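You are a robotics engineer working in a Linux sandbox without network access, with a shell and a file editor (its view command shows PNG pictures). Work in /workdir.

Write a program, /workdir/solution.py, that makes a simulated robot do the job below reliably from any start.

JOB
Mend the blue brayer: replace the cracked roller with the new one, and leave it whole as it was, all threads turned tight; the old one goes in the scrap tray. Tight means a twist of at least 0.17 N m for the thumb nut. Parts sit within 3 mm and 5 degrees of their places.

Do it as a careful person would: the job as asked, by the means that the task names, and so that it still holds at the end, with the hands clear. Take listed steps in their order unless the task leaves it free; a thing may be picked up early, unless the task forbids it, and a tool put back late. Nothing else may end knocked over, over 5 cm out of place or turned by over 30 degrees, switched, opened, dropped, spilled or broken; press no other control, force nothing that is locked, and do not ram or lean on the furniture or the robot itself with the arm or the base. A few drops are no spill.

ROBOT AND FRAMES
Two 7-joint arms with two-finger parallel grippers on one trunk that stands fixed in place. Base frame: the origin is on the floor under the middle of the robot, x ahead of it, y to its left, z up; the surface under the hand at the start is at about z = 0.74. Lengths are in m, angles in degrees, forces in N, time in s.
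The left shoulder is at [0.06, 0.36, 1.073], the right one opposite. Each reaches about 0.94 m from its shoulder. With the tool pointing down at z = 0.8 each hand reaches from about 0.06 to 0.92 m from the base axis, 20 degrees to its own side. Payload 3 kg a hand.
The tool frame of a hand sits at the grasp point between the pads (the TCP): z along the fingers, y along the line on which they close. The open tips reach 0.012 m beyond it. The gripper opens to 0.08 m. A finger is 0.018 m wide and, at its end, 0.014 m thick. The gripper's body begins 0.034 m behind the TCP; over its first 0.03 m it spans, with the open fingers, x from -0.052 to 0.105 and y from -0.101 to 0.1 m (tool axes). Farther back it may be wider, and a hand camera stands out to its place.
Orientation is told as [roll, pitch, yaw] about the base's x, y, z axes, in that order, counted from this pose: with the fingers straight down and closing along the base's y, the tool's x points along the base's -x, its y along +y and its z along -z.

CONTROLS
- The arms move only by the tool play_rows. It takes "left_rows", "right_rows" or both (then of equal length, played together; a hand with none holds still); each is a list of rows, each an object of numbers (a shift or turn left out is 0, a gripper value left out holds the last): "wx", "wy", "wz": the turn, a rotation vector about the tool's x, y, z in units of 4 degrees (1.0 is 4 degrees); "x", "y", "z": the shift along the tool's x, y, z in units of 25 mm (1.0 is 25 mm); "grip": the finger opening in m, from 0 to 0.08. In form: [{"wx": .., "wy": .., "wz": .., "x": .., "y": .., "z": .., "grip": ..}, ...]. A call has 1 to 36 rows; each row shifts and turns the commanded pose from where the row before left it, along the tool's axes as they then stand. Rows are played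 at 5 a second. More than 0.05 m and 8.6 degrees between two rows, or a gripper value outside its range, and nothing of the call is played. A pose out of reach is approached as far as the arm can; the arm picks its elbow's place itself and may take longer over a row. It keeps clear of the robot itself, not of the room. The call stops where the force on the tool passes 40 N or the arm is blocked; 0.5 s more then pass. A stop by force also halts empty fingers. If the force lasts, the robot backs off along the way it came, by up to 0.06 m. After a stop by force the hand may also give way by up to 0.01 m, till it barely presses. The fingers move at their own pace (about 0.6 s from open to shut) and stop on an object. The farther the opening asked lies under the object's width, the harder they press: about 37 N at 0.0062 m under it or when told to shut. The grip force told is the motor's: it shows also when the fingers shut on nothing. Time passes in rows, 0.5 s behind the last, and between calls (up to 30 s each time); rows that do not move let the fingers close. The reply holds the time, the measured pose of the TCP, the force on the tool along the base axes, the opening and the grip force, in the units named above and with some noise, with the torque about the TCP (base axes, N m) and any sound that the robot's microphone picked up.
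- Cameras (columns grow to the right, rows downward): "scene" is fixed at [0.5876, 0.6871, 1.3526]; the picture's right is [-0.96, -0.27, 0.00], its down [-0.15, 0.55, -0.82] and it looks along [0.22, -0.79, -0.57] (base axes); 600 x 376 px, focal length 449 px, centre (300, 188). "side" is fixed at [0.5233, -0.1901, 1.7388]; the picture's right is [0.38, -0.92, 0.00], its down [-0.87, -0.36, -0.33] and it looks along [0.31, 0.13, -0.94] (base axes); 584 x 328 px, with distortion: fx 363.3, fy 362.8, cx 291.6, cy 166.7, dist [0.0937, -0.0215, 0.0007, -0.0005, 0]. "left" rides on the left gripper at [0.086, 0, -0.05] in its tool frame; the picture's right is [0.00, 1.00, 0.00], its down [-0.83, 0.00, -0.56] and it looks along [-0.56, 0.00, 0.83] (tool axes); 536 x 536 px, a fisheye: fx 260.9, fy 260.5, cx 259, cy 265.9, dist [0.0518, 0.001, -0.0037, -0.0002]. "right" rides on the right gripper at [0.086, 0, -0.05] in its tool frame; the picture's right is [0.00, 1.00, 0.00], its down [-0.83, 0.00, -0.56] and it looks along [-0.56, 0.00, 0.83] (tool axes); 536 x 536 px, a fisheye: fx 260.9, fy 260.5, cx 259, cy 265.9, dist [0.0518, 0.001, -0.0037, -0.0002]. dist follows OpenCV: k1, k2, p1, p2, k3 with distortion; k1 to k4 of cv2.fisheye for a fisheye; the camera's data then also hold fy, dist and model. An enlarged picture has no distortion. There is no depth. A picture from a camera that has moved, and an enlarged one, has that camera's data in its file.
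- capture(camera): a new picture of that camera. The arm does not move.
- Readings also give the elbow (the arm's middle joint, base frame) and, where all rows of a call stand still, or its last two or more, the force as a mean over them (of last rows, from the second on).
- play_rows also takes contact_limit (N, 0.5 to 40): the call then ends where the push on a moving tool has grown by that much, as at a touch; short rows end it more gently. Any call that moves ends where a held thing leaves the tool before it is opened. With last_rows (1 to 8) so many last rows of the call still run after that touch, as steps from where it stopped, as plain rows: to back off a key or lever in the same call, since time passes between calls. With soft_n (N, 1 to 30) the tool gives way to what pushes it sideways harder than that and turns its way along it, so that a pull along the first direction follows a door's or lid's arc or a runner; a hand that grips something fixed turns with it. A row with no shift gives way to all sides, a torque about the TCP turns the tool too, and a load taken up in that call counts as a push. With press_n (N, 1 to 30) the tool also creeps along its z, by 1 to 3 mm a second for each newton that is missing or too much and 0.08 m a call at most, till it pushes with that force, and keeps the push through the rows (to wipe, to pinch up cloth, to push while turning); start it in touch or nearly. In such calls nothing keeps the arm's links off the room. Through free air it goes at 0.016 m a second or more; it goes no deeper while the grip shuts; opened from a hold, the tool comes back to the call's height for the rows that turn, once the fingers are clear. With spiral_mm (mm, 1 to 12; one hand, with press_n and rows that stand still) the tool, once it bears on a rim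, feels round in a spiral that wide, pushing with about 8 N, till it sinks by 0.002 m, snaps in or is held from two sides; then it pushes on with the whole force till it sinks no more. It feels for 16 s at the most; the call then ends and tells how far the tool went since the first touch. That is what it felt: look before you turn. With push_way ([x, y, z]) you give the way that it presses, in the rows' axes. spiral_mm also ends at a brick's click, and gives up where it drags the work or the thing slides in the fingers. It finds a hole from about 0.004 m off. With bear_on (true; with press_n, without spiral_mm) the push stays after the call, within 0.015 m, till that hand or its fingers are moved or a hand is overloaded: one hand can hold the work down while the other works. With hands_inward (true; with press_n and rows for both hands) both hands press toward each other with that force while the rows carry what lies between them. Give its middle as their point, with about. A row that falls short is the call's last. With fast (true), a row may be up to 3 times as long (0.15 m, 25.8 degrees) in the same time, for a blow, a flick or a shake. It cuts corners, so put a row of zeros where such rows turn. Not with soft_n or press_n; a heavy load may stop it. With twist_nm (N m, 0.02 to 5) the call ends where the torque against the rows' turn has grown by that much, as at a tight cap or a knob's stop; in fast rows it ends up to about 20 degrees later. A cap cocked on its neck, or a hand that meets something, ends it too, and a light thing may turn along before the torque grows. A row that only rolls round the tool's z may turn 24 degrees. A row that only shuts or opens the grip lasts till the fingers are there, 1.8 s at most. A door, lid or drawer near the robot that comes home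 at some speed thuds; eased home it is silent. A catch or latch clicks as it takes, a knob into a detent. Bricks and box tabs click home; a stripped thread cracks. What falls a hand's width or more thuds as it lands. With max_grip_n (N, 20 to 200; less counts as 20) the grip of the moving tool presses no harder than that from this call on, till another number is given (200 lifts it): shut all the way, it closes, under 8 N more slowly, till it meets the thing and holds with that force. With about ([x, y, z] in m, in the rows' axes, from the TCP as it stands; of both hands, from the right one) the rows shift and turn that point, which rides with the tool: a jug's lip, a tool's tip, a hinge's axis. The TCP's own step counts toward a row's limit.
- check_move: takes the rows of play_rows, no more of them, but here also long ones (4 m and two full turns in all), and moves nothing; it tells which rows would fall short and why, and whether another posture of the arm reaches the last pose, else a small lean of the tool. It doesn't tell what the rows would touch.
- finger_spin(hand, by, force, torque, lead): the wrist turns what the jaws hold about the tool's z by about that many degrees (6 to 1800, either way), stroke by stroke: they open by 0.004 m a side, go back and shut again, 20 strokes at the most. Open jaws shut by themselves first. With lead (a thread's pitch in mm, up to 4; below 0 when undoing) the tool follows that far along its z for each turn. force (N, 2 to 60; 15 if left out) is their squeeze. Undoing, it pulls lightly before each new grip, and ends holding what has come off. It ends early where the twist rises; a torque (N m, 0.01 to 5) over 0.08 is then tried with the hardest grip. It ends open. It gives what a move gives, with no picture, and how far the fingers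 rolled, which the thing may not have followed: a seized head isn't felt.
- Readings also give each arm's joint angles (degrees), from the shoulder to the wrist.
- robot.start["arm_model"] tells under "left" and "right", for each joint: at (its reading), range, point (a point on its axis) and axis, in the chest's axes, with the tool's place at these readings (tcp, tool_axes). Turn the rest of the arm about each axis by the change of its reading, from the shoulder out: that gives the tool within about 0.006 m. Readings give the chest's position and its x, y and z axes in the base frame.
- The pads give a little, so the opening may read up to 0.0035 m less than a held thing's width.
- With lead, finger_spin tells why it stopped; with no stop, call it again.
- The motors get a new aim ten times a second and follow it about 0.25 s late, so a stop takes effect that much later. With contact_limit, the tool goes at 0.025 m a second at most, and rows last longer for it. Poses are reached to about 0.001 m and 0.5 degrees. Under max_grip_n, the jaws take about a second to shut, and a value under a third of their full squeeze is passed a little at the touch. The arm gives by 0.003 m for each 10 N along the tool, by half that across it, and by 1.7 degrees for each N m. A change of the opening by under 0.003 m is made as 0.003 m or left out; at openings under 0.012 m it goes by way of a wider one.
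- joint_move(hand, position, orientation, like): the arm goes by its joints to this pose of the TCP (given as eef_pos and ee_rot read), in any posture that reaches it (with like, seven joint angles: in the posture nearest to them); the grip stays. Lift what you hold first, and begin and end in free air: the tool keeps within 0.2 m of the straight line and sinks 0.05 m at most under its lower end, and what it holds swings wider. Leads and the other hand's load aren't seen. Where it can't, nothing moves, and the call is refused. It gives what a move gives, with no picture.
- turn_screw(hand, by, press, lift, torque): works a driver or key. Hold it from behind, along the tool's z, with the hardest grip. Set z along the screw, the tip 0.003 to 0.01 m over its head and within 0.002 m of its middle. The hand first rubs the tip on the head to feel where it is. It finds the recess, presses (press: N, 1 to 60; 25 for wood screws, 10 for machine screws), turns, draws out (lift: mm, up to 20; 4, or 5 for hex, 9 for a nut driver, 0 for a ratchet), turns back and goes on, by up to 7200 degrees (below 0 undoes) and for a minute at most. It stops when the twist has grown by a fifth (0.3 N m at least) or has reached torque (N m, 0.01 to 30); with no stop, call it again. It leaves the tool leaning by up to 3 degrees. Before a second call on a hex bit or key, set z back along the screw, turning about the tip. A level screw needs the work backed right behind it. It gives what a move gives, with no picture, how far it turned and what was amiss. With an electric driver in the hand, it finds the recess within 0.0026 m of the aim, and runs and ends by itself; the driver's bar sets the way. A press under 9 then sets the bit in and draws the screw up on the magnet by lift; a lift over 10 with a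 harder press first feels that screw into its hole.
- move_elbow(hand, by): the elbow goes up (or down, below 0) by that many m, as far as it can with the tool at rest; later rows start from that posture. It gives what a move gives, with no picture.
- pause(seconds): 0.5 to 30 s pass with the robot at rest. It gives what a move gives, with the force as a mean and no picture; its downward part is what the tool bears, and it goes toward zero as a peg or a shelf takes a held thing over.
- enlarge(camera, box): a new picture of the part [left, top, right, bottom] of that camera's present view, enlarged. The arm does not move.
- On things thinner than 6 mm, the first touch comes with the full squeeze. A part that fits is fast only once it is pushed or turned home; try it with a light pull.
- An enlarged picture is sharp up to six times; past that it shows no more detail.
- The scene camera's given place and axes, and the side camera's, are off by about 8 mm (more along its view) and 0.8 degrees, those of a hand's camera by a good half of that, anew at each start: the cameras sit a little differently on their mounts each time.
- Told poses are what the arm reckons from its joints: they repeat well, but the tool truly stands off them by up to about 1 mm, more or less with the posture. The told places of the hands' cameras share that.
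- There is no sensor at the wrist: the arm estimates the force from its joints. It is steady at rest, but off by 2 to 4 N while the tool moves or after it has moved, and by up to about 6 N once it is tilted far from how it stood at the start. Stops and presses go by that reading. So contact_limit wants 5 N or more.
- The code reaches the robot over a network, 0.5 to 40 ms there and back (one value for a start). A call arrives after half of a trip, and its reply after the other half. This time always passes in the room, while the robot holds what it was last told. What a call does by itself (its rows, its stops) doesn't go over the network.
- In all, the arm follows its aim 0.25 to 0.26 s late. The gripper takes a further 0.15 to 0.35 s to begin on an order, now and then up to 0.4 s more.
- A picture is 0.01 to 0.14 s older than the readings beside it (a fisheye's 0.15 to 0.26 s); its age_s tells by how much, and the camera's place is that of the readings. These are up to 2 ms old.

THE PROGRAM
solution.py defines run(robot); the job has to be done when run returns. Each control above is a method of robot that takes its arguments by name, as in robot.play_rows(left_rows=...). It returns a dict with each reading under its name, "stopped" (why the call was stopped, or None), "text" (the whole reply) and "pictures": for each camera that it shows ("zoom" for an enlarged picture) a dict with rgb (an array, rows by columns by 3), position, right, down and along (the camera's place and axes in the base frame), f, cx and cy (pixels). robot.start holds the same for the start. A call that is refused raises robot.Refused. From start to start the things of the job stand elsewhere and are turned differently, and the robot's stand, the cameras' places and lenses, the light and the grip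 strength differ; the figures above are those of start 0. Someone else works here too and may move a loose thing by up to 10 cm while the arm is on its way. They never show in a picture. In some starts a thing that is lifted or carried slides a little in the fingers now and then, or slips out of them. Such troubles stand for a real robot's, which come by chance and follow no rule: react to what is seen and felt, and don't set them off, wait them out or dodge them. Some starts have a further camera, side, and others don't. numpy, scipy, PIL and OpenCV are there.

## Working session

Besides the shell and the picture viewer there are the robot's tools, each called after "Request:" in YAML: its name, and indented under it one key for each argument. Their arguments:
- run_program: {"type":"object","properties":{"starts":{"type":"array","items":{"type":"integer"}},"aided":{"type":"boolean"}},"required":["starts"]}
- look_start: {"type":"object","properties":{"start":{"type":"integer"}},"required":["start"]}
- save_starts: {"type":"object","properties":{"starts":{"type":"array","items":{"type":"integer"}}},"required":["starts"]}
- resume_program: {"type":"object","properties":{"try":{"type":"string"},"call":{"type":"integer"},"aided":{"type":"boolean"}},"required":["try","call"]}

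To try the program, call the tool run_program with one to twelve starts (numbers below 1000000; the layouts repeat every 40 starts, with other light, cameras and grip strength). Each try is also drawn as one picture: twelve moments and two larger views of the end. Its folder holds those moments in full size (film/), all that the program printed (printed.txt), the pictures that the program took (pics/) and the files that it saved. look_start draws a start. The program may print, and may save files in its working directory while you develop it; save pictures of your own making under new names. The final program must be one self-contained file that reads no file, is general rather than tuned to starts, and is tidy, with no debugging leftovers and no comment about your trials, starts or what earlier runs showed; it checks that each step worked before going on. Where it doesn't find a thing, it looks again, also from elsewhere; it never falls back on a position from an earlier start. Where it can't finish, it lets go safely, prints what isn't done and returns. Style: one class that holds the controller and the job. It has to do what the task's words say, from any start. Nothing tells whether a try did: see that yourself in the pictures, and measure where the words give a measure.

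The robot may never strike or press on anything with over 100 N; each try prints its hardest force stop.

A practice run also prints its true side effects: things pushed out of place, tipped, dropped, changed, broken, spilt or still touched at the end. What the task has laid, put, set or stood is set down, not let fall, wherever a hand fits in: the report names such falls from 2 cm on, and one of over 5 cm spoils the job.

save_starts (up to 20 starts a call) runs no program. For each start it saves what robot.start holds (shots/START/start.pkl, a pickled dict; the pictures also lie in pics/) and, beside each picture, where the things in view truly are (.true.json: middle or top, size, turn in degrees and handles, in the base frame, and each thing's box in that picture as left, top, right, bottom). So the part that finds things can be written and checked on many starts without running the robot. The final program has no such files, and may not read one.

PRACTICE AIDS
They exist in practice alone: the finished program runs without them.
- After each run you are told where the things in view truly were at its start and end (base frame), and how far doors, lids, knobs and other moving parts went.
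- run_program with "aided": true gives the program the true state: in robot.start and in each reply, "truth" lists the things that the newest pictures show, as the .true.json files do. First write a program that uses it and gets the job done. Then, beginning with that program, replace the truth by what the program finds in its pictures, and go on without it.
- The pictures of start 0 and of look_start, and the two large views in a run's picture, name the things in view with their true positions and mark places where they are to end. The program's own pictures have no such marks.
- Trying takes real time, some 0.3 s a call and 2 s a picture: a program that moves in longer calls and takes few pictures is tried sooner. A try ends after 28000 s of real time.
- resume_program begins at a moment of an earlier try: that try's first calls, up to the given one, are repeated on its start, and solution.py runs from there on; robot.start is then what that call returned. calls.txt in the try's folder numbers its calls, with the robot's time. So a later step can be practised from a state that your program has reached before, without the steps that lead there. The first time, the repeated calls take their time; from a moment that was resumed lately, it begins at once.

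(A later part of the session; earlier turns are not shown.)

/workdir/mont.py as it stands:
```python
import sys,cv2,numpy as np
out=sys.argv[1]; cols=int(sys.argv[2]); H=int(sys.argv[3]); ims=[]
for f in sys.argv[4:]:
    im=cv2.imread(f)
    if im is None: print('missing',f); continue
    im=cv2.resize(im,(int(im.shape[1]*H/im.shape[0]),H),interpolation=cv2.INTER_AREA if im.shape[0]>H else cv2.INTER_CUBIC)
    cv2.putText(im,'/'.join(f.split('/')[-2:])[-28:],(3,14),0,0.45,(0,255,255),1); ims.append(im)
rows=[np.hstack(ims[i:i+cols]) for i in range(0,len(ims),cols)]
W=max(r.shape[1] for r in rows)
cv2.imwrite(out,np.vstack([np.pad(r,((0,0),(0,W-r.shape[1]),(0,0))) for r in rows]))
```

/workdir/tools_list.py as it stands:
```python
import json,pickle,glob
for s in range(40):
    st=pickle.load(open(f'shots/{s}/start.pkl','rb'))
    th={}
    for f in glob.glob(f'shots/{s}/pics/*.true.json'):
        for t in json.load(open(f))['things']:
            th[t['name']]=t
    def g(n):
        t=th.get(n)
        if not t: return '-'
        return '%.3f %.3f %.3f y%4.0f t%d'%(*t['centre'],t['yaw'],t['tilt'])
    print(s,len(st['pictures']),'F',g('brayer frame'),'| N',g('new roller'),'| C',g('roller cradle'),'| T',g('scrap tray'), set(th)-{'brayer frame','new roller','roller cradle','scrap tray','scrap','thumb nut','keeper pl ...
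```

```bash
cd /workdir && ls && cat devlib.py && python3 tools_list.py
```

```text
devlib.py
exp1.py
exp10.py
exp11.py
exp12.py
exp13.py
exp2.py
exp3.py
exp4.py
exp5.py
exp6.py
exp7.py
exp8.py
exp9.py
gview.py
mont.py
pics
runs
shots
solution.py
start0
tools_list.py
view
import numpy as np, cv2, pickle, time
from scipy.spatial.transform import Rotation as Rot
R0=np.diag([-1.,1.,-1.])
def rpy(r,p,y): return Rot.from_euler('xyz',[r,p,y],degrees=True).as_matrix()@R0
class Dev:
    def __init__(s,robot):
        s.r=robot; s.last=robot.start; s.n=0; s.truth={}
        s.note(robot.start)
    def note(s,rep):
        if 'left_eef_pos' in rep or 'right_eef_pos' in rep:
            s.last={**s.last,**rep}
        for t in rep.get('truth',[]) or []:
            if isinstance(t,dict): s.truth[t['name']]=t
        return rep
    def pose(s,h):
        return np.array(s.last[h+'_eef_pos'],float), rpy(*s.last[h+'_ee_rot'])
    def rows(s,h,p,R,step=0.04,turn=8.0,grip=None):
        p0,R0_=s.pose(h)
        rv=Rot.from_matrix(R0_.T@R).as_rotvec()
        n=max(1,int(np.ceil(max(np.linalg.norm(p-p0)/step,np.degrees(np.linalg.norm(rv))/turn))))
        out=[];Rc=R0_
        for i in range(n):
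            d=Rc.T@((p-p0)/n)/0.025; w=np.degrees(rv/n)/4
            r=dict(x=d[0],y=d[1],z=d[2],wx=w[0],wy=w[1],wz=w[2])
            if grip is not None: r['grip']=grip
            out.append({k:float(v) for k,v in r.items()}); Rc=Rc@Rot.from_rotvec(rv/n).as_matrix()
        return out
    def go(s,h,p,R=None,step=0.04,turn=8.0,grip=None,**kw):
        p=np.array(p,float)
        if R is None: R=s.pose(h)[1]
        rows=s.rows(h,p,R,step,turn,grip)
        for i in range(0,len(rows),36):
            rep=s.note(s.r.play_rows(**{h+'_rows':rows[i:i+36]},**kw))
            if rep['stopped']: print('STOPPED',rep['stopped']); break
        pp,RR=s.pose(h)
        print('go',h,np.round(p,4),'err',np.round((pp-p)*1000,1),'ang %.2f'%np.degrees(Rot.from_matrix(RR.T@R).magnitude()),'t',rep['time_s'],'F',rep[h+'_contact_force'],'gap',rep[h+'_finger_gap'],list(rep.get('pictures',{})))
        return rep
    def grip(s,h,g,**kw):
        rep=s.note(s.r.play_rows(**{h+'_rows':[{'grip':g}]},**kw))
        print('grip',g,'->',rep[h+'_finger_gap'],rep[h+'_gripper_force'],rep[h+'_contact_force'],rep['stopped'])
        return rep
    def save(s,name,rep,cam):
        pic=rep['pictures'][cam]
        pickle.dump(dict(pic=pic,last={k:v for k,v in s.last.items() if k not in('pictures','arm_model')},truth=rep.get('truth')),open(name+'.pkl','wb'))
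        cv2.imwrite(name+'.png',pic['rgb'][...,::-1])
        return pic
    def shot(s,name,cam):
        return s.save(name,s.note(s.r.capture(camera=cam)),cam)
    def zoom(s,name,cam,box):
        return s.save(name,s.note(s.r.enlarge(camera=cam,box=[int(b) for b in box])),'zoom')
def project(pic,P):
    P=np.atleast_2d(P)-pic['position']
    x,y,z=P@pic['right'],P@pic['down'],P@pic['along']
    fy=pic.get('fy',pic['f'])
    if pic.get('model')=='fisheye':
        r=np.hypot(x,y)+1e-12; th=np.arctan2(r,z); k=pic['dist']
        td=th*(1+k[0]*th**2+k[1]*th**4+k[2]*th**6+k[3]*th**8)
        a,b=x/r*td,y/r*td
    else:
        a,b=x/z,y/z
        if 'dist' in pic:
            k1,k2,p1,p2,k3=pic['dist']; r2=a*a+b*b; g=1+k1*r2+k2*r2**2+k3*r2**3
            a,b=a*g+2*p1*a*b+p2*(r2+2*a*a),b*g+p1*(r2+2*b*b)+2*p2*a*b
    return np.c_[pic['cx']+pic['f']*a,pic['cy']+fy*b]
def short(rep,h='right'):
    o='left_' if h=='right' else 'right_'
    print('  |'.join(l for l in rep['text'].split('\n') if not l.startswith((o,'chest',h+'_elbow',h+'_joint',h+' joints','left joints'))).replace(h+'_',''),'STOP',rep['stopped'])
def tr(rep,names=('brayer frame','thumb nut','keeper plate')):
    print('     ',[(t['name'][:6],t['centre'],t['yaw'],t['tilt']) for t in rep.get('truth',[]) if t['name'] in names])
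def aim(d,h,p,R):
    p0,Rm=d.pose(h); dl=Rm.T@(np.array(p)-p0)/0.025; w=np.degrees(Rot.from_matrix(Rm.T@R).as_rotvec())/4
    return {k:float(v) for k,v in zip(('x','y','z','wx','wy','wz'),(*dl,*w))}
def nearest(rep,name,n):
    c=[t for t in rep['truth'] if t['name']==name]
    return min(c,key=lambda t:np.hypot(t['centre'][0]-n[0],t['centre'][1]-n[1])) if c else dict(centre=0,yaw=0,tilt=0)
def look(d,name,h,P,half=100):
    d.note(d.r.pause(seconds=0.5))
    pic=d.shot(name,h); u,v=project(pic,P)[0]; return d.zoom(name+'z',h,[max(0,u-half),max(0,v-half),min(535,u+half),min(535,v+half)])
def view(d,name,h,P,yaw,pitch=0,dist=0.16,half=130):
    R=rpy(0,pitch,yaw); al=R@np.array([-0.563,0,0.826]); p=np.array(P)-al*dist-R@np.array([0.086,0,-0.05])
    d.go(h,p,R); return look(d,name,h,P,half)
0 4 F 0.789 -0.077 0.766 y -17 t0 | N 0.940 -0.281 0.762 y -37 t0 | C 0.810 -0.340 0.758 y   0 t0 | T 0.810 0.200 0.755 y -87 t0  
1 4 F 0.679 0.139 0.766 y -30 t0 | N 0.695 -0.121 0.770 y  14 t0 | C 0.705 -0.160 0.758 y  14 t0 | T 0.710 0.350 0.755 y -87 t0  
2 4 F 0.635 -0.133 0.766 y  -5 t0 | N 0.820 -0.096 0.762 y 105 t0 | C 0.710 -0.390 0.758 y   0 t0 | T 0.710 0.150 0.755 y -87 t0  
3 4 F 0.790 -0.031 0.766 y -54 t0 | N 0.812 -0.368 0.768 y 105 t0 | C - | T 0.810 0.200 0.755 y -87 t0  
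4 4 F 0.703 -0.113 0.766 y   4 t0 | N 0.751 -0.282 0.762 y -21 t0 | C 0.718 -0.388 0.758 y  16 t0 | T 0.710 0.150 0.755 y -87 t0  
5 4 F 0.743 0.037 0.766 y -23 t0 | N 0.691 -0.165 0.762 y 162 t0 | C 0.760 -0.290 0.758 y   0 t0 | T 0.760 0.250 0.755 y -87 t0  
6 4 F 0.619 -0.106 0.766 y   1 t0 | N 0.775 -0.205 0.762 y-131 t0 | C 0.710 -0.340 0.758 y   0 t0 | T 0.710 0.200 0.755 y -87 t0  
7 4 F 0.771 -0.013 0.766 y   9 t0 | N 0.861 -0.261 0.767 y  61 t6 | C 0.823 -0.320 0.758 y -26 t0 | T 0.760 0.250 0.755 y -87 t0  
8 4 F 0.742 0.051 0.766 y  46 t0 | N 0.768 -0.231 0.765 y 119 t5 | C 0.755 -0.325 0.758 y -12 t0 | T 0.710 0.250 0.755 y -87 t0  
9 4 F 0.746 -0.133 0.766 y -59 t0 | N 0.788 -0.389 0.770 y   0 t0 | C - | T 0.760 0.150 0.755 y -87 t0  
10 4 F 0.662 -0.063 0.766 y  48 t0 | N 0.710 -0.279 0.762 y  15 t0 | C 0.710 -0.390 0.758 y   0 t0 | T 0.710 0.150 0.755 y -87 t0  
11 4 F 0.665 -0.076 0.766 y  41 t0 | N 0.838 0.090 0.762 y-111 t0 | C 0.710 -0.290 0.758 y   0 t0 | T 0.710 0.250 0.755 y -87 t0  
12 4 F 0.723 -0.052 0.766 y -20 t0 | N 0.826 -0.218 0.762 y  -4 t0 | C 0.760 -0.340 0.758 y   0 t0 | T 0.760 0.200 0.755 y -87 t0  
13 4 F 0.736 0.050 0.766 y -27 t0 | N 0.709 -0.300 0.768 y  98 t0 | C 0.733 -0.278 0.758 y   5 t0 | T 0.710 0.250 0.755 y -87 t0  
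14 4 F 0.756 0.033 0.766 y  -7 t0 | N 0.566 -0.083 0.762 y  90 t0 | C 0.710 -0.240 0.758 y   0 t0 | T 0.710 0.300 0.755 y -87 t0  
15 4 F 0.743 0.009 0.766 y   0 t0 | N 0.771 -0.175 0.762 y-161 t0 | C 0.710 -0.290 0.758 y   0 t0 | T 0.710 0.250 0.755 y -87 t0  
16 4 F 0.791 0.069 0.766 y -64 t0 | N 0.763 -0.113 0.770 y  -1 t0 | C 0.762 -0.153 0.758 y  -1 t0 | T 0.760 0.300 0.755 y -87 t0  
17 4 F 0.700 0.033 0.766 y -15 t0 | N 0.640 -0.157 0.762 y -38 t0 | C 0.760 -0.290 0.758 y   0 t0 | T 0.760 0.250 0.755 y -87 t0  
18 4 F 0.699 -0.146 0.766 y   6 t0 | N 0.878 -0.074 0.762 y  52 t0 | C - | T 0.810 0.200 0.755 y -87 t0  
19 4 F 0.668 0.034 0.766 y -34 t0 | N 0.797 -0.244 0.770 y -33 t0 | C 0.776 -0.278 0.758 y -33 t0 | T 0.710 0.300 0.755 y -87 t0  
20 4 F 0.760 -0.094 0.766 y  31 t0 | N 0.899 -0.327 0.770 y -19 t0 | C - | T 0.810 0.200 0.755 y -87 t0  
21 4 F 0.765 0.140 0.766 y  42 t0 | N 0.765 -0.060 0.762 y 161 t0 | C 0.810 -0.190 0.758 y   0 t0 | T 0.810 0.350 0.755 y -87 t0  
22 4 F 0.718 0.023 0.766 y  31 t0 | N 0.652 -0.209 0.762 y -89 t0 | C 0.760 -0.290 0.758 y   0 t0 | T 0.760 0.250 0.755 y -87 t0  
23 4 F 0.663 -0.109 0.766 y -35 t0 | N 0.866 -0.151 0.762 y  92 t0 | C 0.710 -0.340 0.758 y   0 t0 | T 0.710 0.200 0.755 y -87 t0  
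24 4 F 0.680 -0.121 0.766 y -30 t0 | N 0.596 -0.290 0.762 y  -8 t0 | C 0.710 -0.390 0.758 y   0 t0 | T 0.710 0.150 0.755 y -87 t0  
25 4 F 0.750 -0.059 0.766 y -22 t0 | N 0.580 -0.269 0.762 y -74 t0 | C 0.710 -0.390 0.758 y   0 t0 | T 0.710 0.150 0.755 y -87 t0  
26 4 F 0.719 -0.143 0.766 y  19 t0 | N 0.862 -0.207 0.762 y -91 t0 | C 0.760 -0.390 0.758 y   0 t0 | T 0.760 0.150 0.755 y -87 t0  
27 4 F 0.721 0.016 0.766 y -38 t0 | N 0.622 -0.180 0.762 y  15 t0 | C 0.710 -0.290 0.758 y   0 t0 | T 0.710 0.250 0.755 y -87 t0  
28 4 F 0.752 0.050 0.766 y   5 t0 | N 0.778 -0.129 0.762 y   3 t0 | C 0.760 -0.240 0.758 y   0 t0 | T 0.760 0.300 0.755 y -87 t0  
29 4 F 0.691 0.022 0.766 y   1 t0 | N 0.825 0.087 0.762 y -96 t0 | C 0.760 -0.290 0.758 y   0 t0 | T 0.760 0.250 0.755 y -87 t0  
30 4 F 0.745 -0.058 0.766 y -21 t0 | N 0.741 -0.232 0.762 y 179 t0 | C 0.760 -0.340 0.758 y   0 t0 | T 0.760 0.200 0.755 y -87 t0  
31 4 F 0.737 -0.188 0.766 y  11 t0 | N 0.753 -0.344 0.770 y   1 t0 | C - | T 0.710 0.150 0.755 y -87 t0  
32 4 F 0.671 -0.039 0.766 y -13 t0 | N 0.773 -0.271 0.770 y -10 t0 | C 0.766 -0.311 0.758 y -10 t0 | T 0.710 0.250 0.755 y -87 t0  
33 4 F 0.711 -0.066 0.766 y  25 t0 | N 0.798 -0.308 0.768 y 124 t0 | C 0.807 -0.300 0.758 y   8 t0 | T 0.760 0.250 0.755 y -87 t0  
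34 4 F 0.655 0.037 0.766 y  11 t0 | N 0.638 -0.348 0.768 y-109 t0 | C 0.630 -0.318 0.758 y -14 t0 | T 0.710 0.250 0.755 y -87 t0 {'leaflet'} 
35 4 F 0.735 0.001 0.766 y  42 t0 | N 0.677 -0.186 0.762 y 171 t0 | C 0.760 -0.340 0.758 y   0 t0 | T 0.760 0.200 0.755 y -87 t0  
36 4 F 0.743 -0.014 0.766 y  37 t0 | N 0.678 -0.209 0.762 y  -9 t0 | C 0.760 -0.340 0.758 y   0 t0 | T 0.760 0.200 0.755 y -87 t0  
37 4 F 0.699 0.109 0.766 y -10 t0 | N 0.813 -0.145 0.768 y  63 t0 | C 0.834 -0.165 0.758 y -26 t0 | T 0.760 0.350 0.755 y -87 t0  
38 4 F 0.701 0.050 0.766 y -40 t0 | N 0.722 -0.205 0.768 y  78 t0 | C 0.725 -0.182 0.758 y -33 t0 | T 0.710 0.250 0.755 y -87 t0  
39 4 F 0.756 0.087 0.766 y  -9 t0 | N 0.797 -0.327 0.768 y-131 t0 | C 0.795 -0.277 0.758 y   8 t0 | T 0.760 0.300 0.755 y -87 t0  
```

View /workdir/start0/pics/000_scene.png

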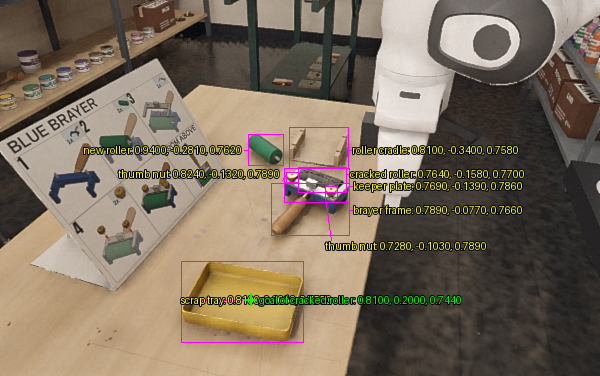

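View /workdir/start0/pics/000_right.png

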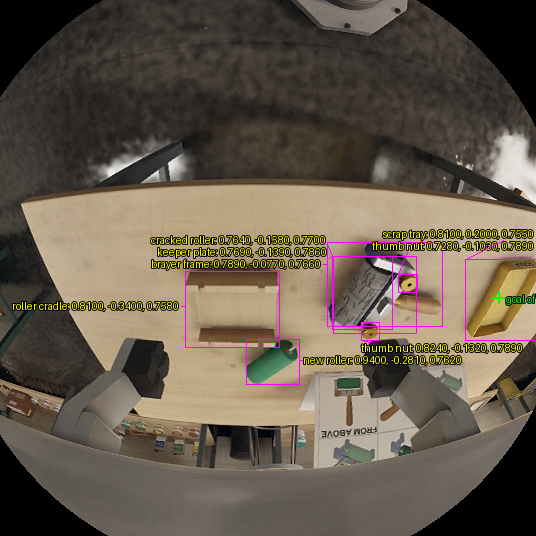

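```bash
cd /workdir && ls runs/003_start0 runs/011_start6 runs/012_start6 runs/013_start6 && python3 mont.py view/m1.png 3 536 runs/003_start0/z0.png runs/003_start0/z1.png runs/003_start0/z2.png runs/003_start0/z3.png runs/003_start0/z4.png runs/003_start0/z5.png && python3 mont.py view/m2.png 3 536 runs/012_start6/bare0z.png runs/012_start6/bare1z.png runs/012_start6/keeperheldz.png runs/013_start6/empty0z.png runs/013_start6/empty1z.png runs/013_start6/empty2z.png
```

```text
runs/003_start0:
board.pkl
board.png
calls.txt
film
film.png
pics
printed.txt
solution.py
v0.pkl
v0.png
v1.pkl
v1.png
v2.pkl
v2.png
v3.pkl
v3.png
v4.pkl
v4.png
v5.pkl
v5.png
v6.pkl
v6.png
z0.pkl
z0.png
z1.pkl
z1.png
z2.pkl
z2.png
z3.pkl
z3.png
z4.pkl
z4.png
z5.pkl
z5.png
z6.pkl
z6.png

runs/011_start6:
cal0.pkl
cal0.png
cal0z.pkl
cal0z.png
cal1.pkl
cal1.png
cal1z.pkl
cal1z.png
cal2.pkl
cal2.png
cal2z.pkl
cal2z.png
calls.txt
film
film.png
held0.pkl
held0.png
held0z.pkl
held0z.png
held1.pkl
held1.png
held1z.pkl
held1z.png
nonuts.pkl
nonuts.png
nonutsz.pkl
nonutsz.png
parked0.pkl
parked0.png
parked0z.pkl
parked0z.png
parked1.pkl
parked1.png
parked1z.pkl
parked1z.png
pics
printed.txt
solution.py

runs/012_start6:
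bare0.pkl
bare0.png
bare0z.pkl
bare0z.png
bare1.pkl
bare1.png
bare1z.pkl
bare1z.png
bare2.pkl
bare2.png
bare2z.pkl
bare2z.png
bare3.pkl
bare3.png
bare3z.pkl
bare3z.png
calls.txt
film
film.png
keeperheld.pkl
keeperheld.png
keeperheldz.pkl
keeperheldz.png
keeperparked.pkl
keeperparked.png
keeperparkedz.pkl
keeperparkedz.png
lug.pkl
lug.png
lugz.pkl
lugz.png
pics
printed.txt
solution.py

runs/013_start6:
calls.txt
cradle0.pkl
cradle0.png
cradle0z.pkl
cradle0z.png
cradle1.pkl
cradle1.png
cradle1z.pkl
cradle1z.png
empty0.pkl
empty0.png
empty0z.pkl
empty0z.png
empty1.pkl
empty1.png
empty1z.pkl
empty1z.png
empty2.pkl
empty2.png
empty2z.pkl
empty2z.png
empty3.pkl
empty3.png
empty3z.pkl
empty3z.png
film
film.png
new0.pkl
new0.png
new0z.pkl
new0z.png
new1.pkl
new1.png
new1z.pkl
new1z.png
oldheld.pkl
oldheld.png
oldheld1.pkl
oldheld1.png
oldheld1z.pkl
oldheld1z.png
oldheldz.pkl
oldheldz.png
pics
printed.txt
solution.py
```

View /workdir/view/m1.png

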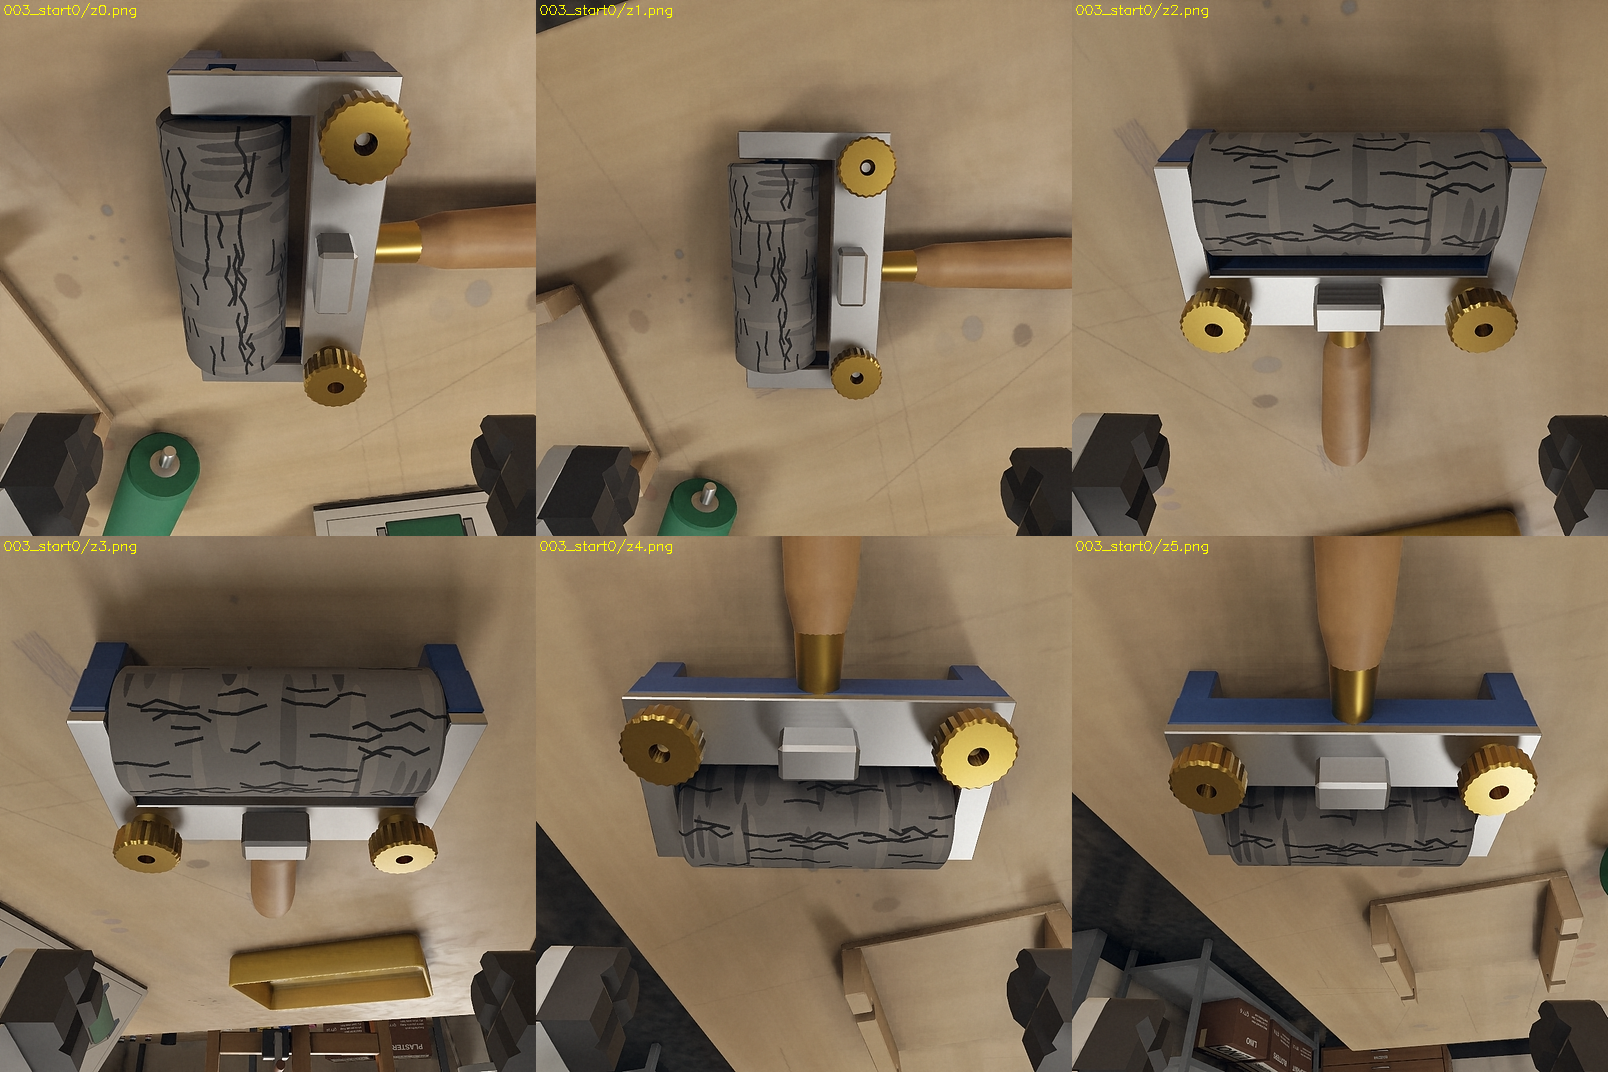

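View /workdir/view/m2.png

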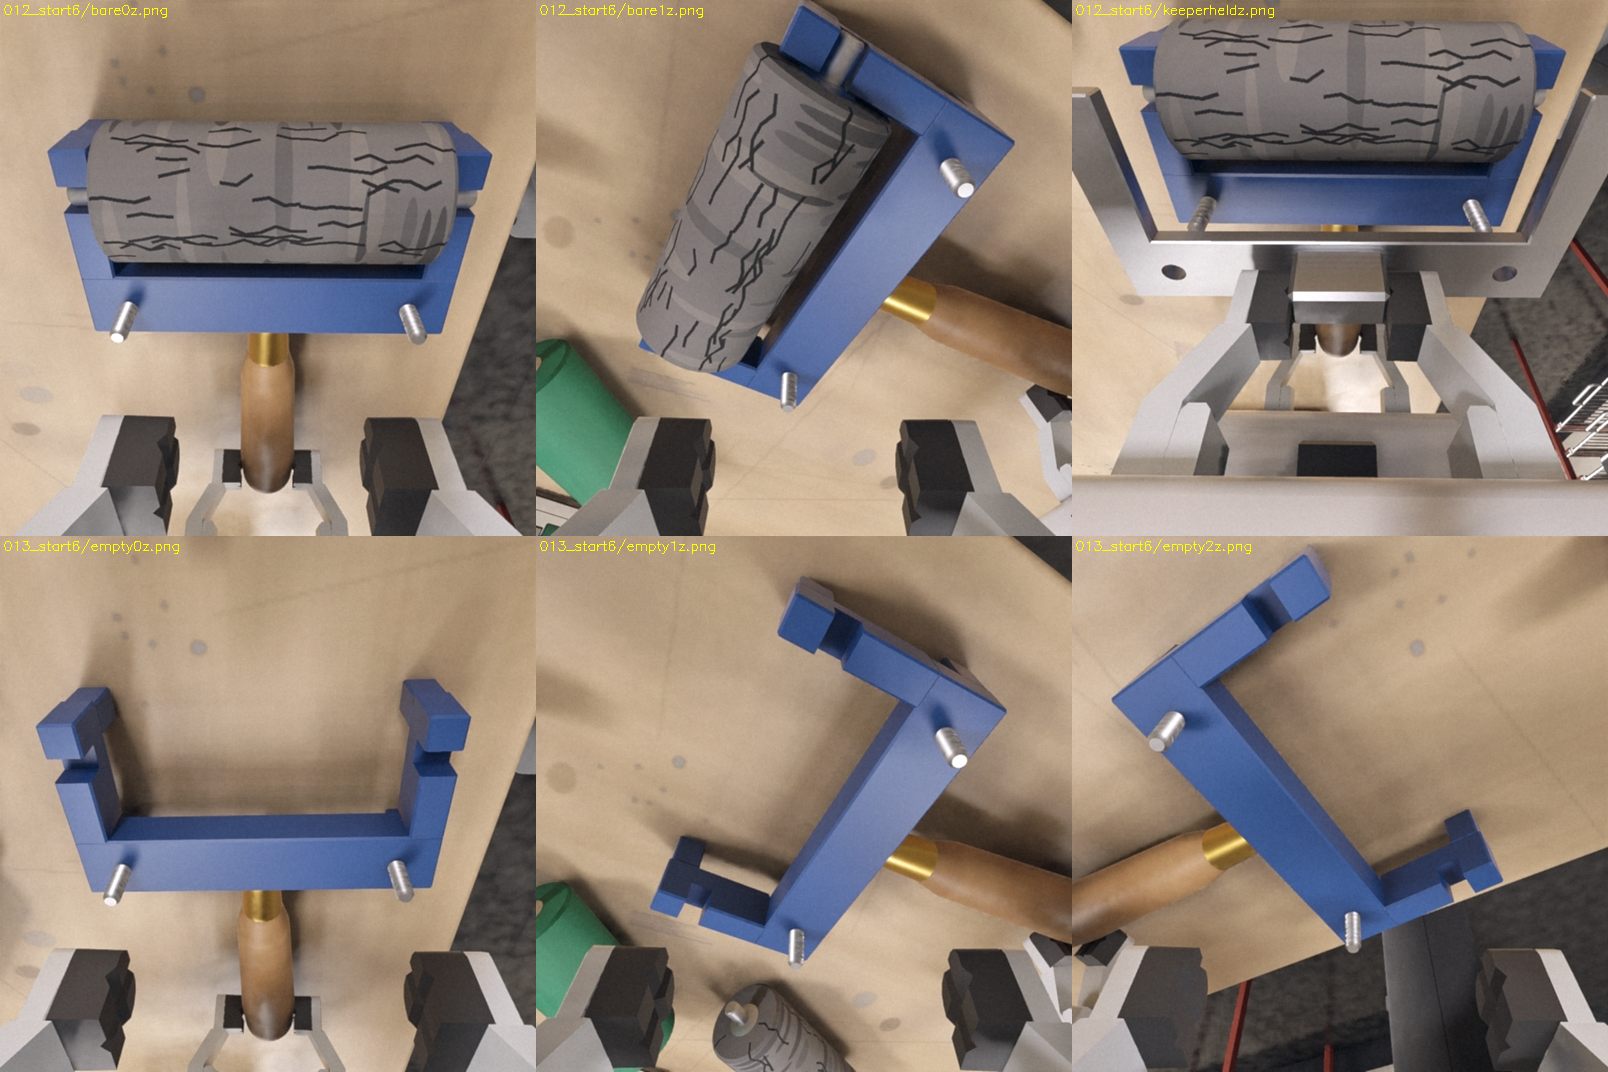

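```bash
cd /workdir && tail -42 runs/013_start6/calls.txt | cut -c1-150 && cat runs/013_start6/printed.txt | cut -c1-260 && cat exp11.py && cat exp13.py
```

```text
146 311.8 s play_rows
147 312.8 s pause
148 312.9 s capture
149 312.9 s enlarge
150 315.2 s play_rows
151 317.0 s play_rows
152 318.3 s play_rows
153 319.2 s play_rows
154 320.4 s play_rows
155 321.9 s play_rows
156 322.9 s pause
157 323.0 s capture
158 323.1 s enlarge
159 325.2 s play_rows
160 326.3 s pause
161 326.3 s capture
162 326.4 s enlarge
163 329.9 s play_rows
164 331.0 s pause
165 331.0 s capture
166 331.1 s enlarge
167 335.4 s play_rows
168 336.5 s pause
169 336.5 s capture
170 336.6 s enlarge
171 338.6 s play_rows
172 339.6 s pause
173 339.6 s capture
174 339.7 s enlarge
175 342.7 s play_rows
176 343.7 s pause
177 343.7 s capture
178 343.8 s enlarge
179 345.9 s play_rows
180 347.0 s pause
181 347.0 s capture
182 347.1 s enlarge
183 349.6 s play_rows
184 350.7 s pause
185 350.7 s capture
186 350.8 s enlarge
187 350.8 s capture
go right [ 0.62 -0.25  0.9 ] err [ 0.1  0.  -0.5] ang 0.14 t 299.6 F [0.9, 0.2, 1.1] gap 0.0403 []
go right [ 0.6211 -0.2221  0.8394] err [-0.9  0.2  0.2] ang 0.14 t 302.6 F [1.2, -0.9, 1.3] gap 0.0513 []
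go right [ 0.6207 -0.1989  0.7895] err [ 0.9 -0.4 -0.3] ang 0.10 t 303.7 F [2.8, 0.2, 0.4] gap 0.0513 []
go right [ 0.6205 -0.1925  0.7759] err [-0.6 -0.1  0.1] ang 0.14 t 305.3 F [2.5, 1.2, 1.1] gap 0.0513 []
      [('brayer', [0.619, -0.105, 0.766], 1.0, 0), ('new ro', [0.775, -0.205, 0.762], -131.0, 0), ('cracke', [0.62, -0.189, 0.77], 1.0, 0)]
grip 0.0 -> 0.0429 41.9 [0.6, 0.7, 2.1] None
      [('brayer', [0.619, -0.105, 0.766], 1.0, 0), ('new ro', [0.775, -0.205, 0.762], -131.0, 0), ('cracke', [0.62, -0.189, 0.77], 1.0, 0)]
go right [ 0.6205 -0.1925  0.8159] err [-0.4  0.9  0.1] ang 0.41 t 309.3 F [1.4, -0.7, -1.6] gap 0.0429 []
      [('brayer', [0.619, -0.105, 0.766], 1.0, 0), ('new ro', [0.775, -0.205, 0.762], -131.0, 0), ('cracke', [0.62, -0.189, 0.811], 1.0, 1)]
go right [ 0.62 -0.22  0.88] err [-0.9 -0.1 -0.1] ang 0.49 t 311.8 F [-0.5, 0.1, -2.7] gap 0.0429 []
go right [ 0.78 -0.07  0.88] err [ 0.2  0.1 -0.7] ang 0.33 t 315.2 F [1.2, 0.4, -1.0] gap 0.0429 []
go right [ 0.78  -0.07   0.775] err [ 2.3 -4.   5.6] ang 2.76 t 317.0 F [2.5, -10.5, 8.0] gap 0.0429 []
STOPPED stopped in row 2 (right hand): the force on the tool changed by as much as was asked; the commanded pose now lies on the row's line, as far along as the tool got
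go right [ 0.78 -0.07  0.76] err [ 2.  -3.7 20.1] ang 0.22 t 318.3 F [-0.1, 0.1, -1.4] gap 0.0429 []
      [('brayer', [0.622, -0.102, 0.766], 3.0, 0), ('new ro', [0.775, -0.205, 0.762], -131.0, 0), ('cracke', [0.782, -0.073, 0.774], 61.0, 23)]
grip 0.06 -> 0.0601 0.4 [0.6, 0.0, 1.7] None
      [('brayer', [0.622, -0.102, 0.766], 3.0, 0), ('new ro', [0.775, -0.205, 0.762], -131.0, 0), ('cracke', [0.789, -0.079, 0.762], 60.0, 1)]
go right [ 0.78 -0.07  0.88] err [-0.4  0.3 -0.7] ang 0.14 t 320.4 F [0.1, 0.1, 0.1] gap 0.0598 []
go right [ 0.6201 -0.1721  0.8522] err [-0.3 -0.6  0.5] ang 0.62 t 321.9 F [0.6, 1.8, 1.3] gap 0.0598 []
go right [ 0.6165 -0.17    0.8522] err [0.  0.1 0.1] ang 0.22 t 325.2 F [1.5, 1.1, -0.5] gap 0.0598 []
go right [ 0.6235 -0.17    0.8522] err [ 1.1 -0.4 -0.5] ang 0.22 t 329.9 F [1.3, -0.1, 1.2] gap 0.0598 []
go right [ 0.5873 -0.1709  0.8548] err [-0.2 -0.   0.1] ang 0.25 t 335.4 F [2.0, -0.9, 2.2] gap 0.0598 []
go right [ 0.7686 -0.2123  0.8519] err [-0.  -0.3 -0.8] ang 0.28 t 338.6 F [0.1, -1.0, -0.1] gap 0.0598 []
go right [ 0.7823 -0.2114  0.8519] err [-0.2 -0.2  0.3] ang 0.14 t 342.7 F [0.6, -0.5, 0.7] gap 0.0598 []
go right [ 0.71   -0.361   0.8619] err [-0.1 -0.1 -0. ] ang 0.22 t 345.9 F [1.2, 0.0, 1.0] gap 0.0598 []
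go right [ 0.6903 -0.3472  0.8619] err [-0.3 -0.1  0.5] ang 0.36 t 349.6 F [-0.6, -1.5, 1.0] gap 0.0598 []
      [('brayer', [0.622, -0.102, 0.766], 3.0, 0), ('new ro', [0.775, -0.205, 0.762], -131.0, 0), ('cracke', [0.789, -0.079, 0.762], 60.0, 0)]
def run(robot):
    d=Dev(robot)
    d.note(robot.pause(seconds=0.5))
    h='right'
    names=('brayer frame','cracked roller','new roller')
    c=np.array([0.6205,-0.190,0.7705])
    R=Rot.from_euler('z',1,degrees=True).as_matrix()@Rot.from_euler('x',25,degrees=True).as_matrix()@rpy(0,0,0)
    p=c-R[:,2]*0.006
    d.go(h,[0.62,-0.25,0.9]); d.go(h,p-R[:,2]*0.07,R,grip=0.051)
    d.go(h,p-R[:,2]*0.015,R,step=0.02)
    rep=d.go(h,p,R,step=0.003,contact_limit=6); tr(rep,names)
    rep=d.grip(h,0.0); tr(rep,names)
    rep=d.go(h,p+[0,0,0.04],R,step=0.005); tr(rep,names)
    look(d,'oldheld',h,c+[-0.03,0,0.02],170)
    R1=rpy(0,0,0)
    d.go(h,[0.62,-0.22,0.88],R1)
    look(d,'oldheld1',h,[0.60,-0.22,0.87],170)
    d.go(h,[0.78,-0.07,0.88],rpy(0,0,60))
    d.go(h,[0.78,-0.07,0.775],step=0.02)
    rep=d.go(h,[0.78,-0.07,0.76],step=0.002,contact_limit=6); tr(rep,names)
    rep=d.grip(h,0.06); tr(rep,names)
    rep=d.go(h,[0.78,-0.07,0.88]); 
    o=np.array([0.620,-0.148,0.79])
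    view(d,'empty0',h,o+[0,-0.02,-0.02],91,dist=0.16)
    view(d,'empty1',h,o+[0,-0.02,-0.02],30,dist=0.16)
    view(d,'empty2',h,o+[0,-0.02,-0.02],150,dist=0.16)
    view(d,'empty3',h,o+[0,-0.02,-0.02],5,pitch=-15,dist=0.17)
    n=np.array([0.775,-0.205,0.7615])
    view(d,'new0',h,n,49,dist=0.17)
    view(d,'new1',h,n,139,dist=0.17)
    view(d,'cradle0',h,[0.71,-0.34,0.755],90,dist=0.19,half=150)
    view(d,'cradle1',h,[0.71,-0.34,0.755],20,dist=0.19,half=150)
    tr(d.note(robot.capture(camera='scene')),names)
def run(robot):
    d=Dev(robot)
    d.note(robot.pause(seconds=0.5))
    h='right'
    n=[0.57,-0.149]
    def step(a,k=1,**kw):
        rows=[{'wz':a/4}]*k+([{}]*2 if not kw else [])
        rep=d.note(robot.play_rows(right_rows=rows,left_rows=[{}]*len(rows),**kw)); L=d.last
        t=nearest(rep,'thumb nut',n); f=nearest(rep,'brayer frame',n)
        print(L['right_ee_rot'][2],'Tz',L['right_ft_torque'][2],'F',L['right_contact_force'][:2],L['left_contact_force'][:2],L['left_ft_torque'][2],L['right_finger_gap'],'nut',t['yaw'],'fr',f['yaw'],[l for l in rep['text'].split('\n') if 'sound' in l or 'heard' in l or 'mean t' in l],(rep['stopped'] or '')[:70])
    d.go(h,[0.5695,-0.148,0.803],rpy(0,0,115)); d.go(h,[0.5695,-0.148,0.7965],rpy(0,0,115))
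    d.grip(h,0); robot.capture(camera=h)
    step(0)
    for i in range(17): step(3)
    d.grip(h,0.032); step(0)
    look(d,'end',h,[0.57,-0.149,0.79])
```

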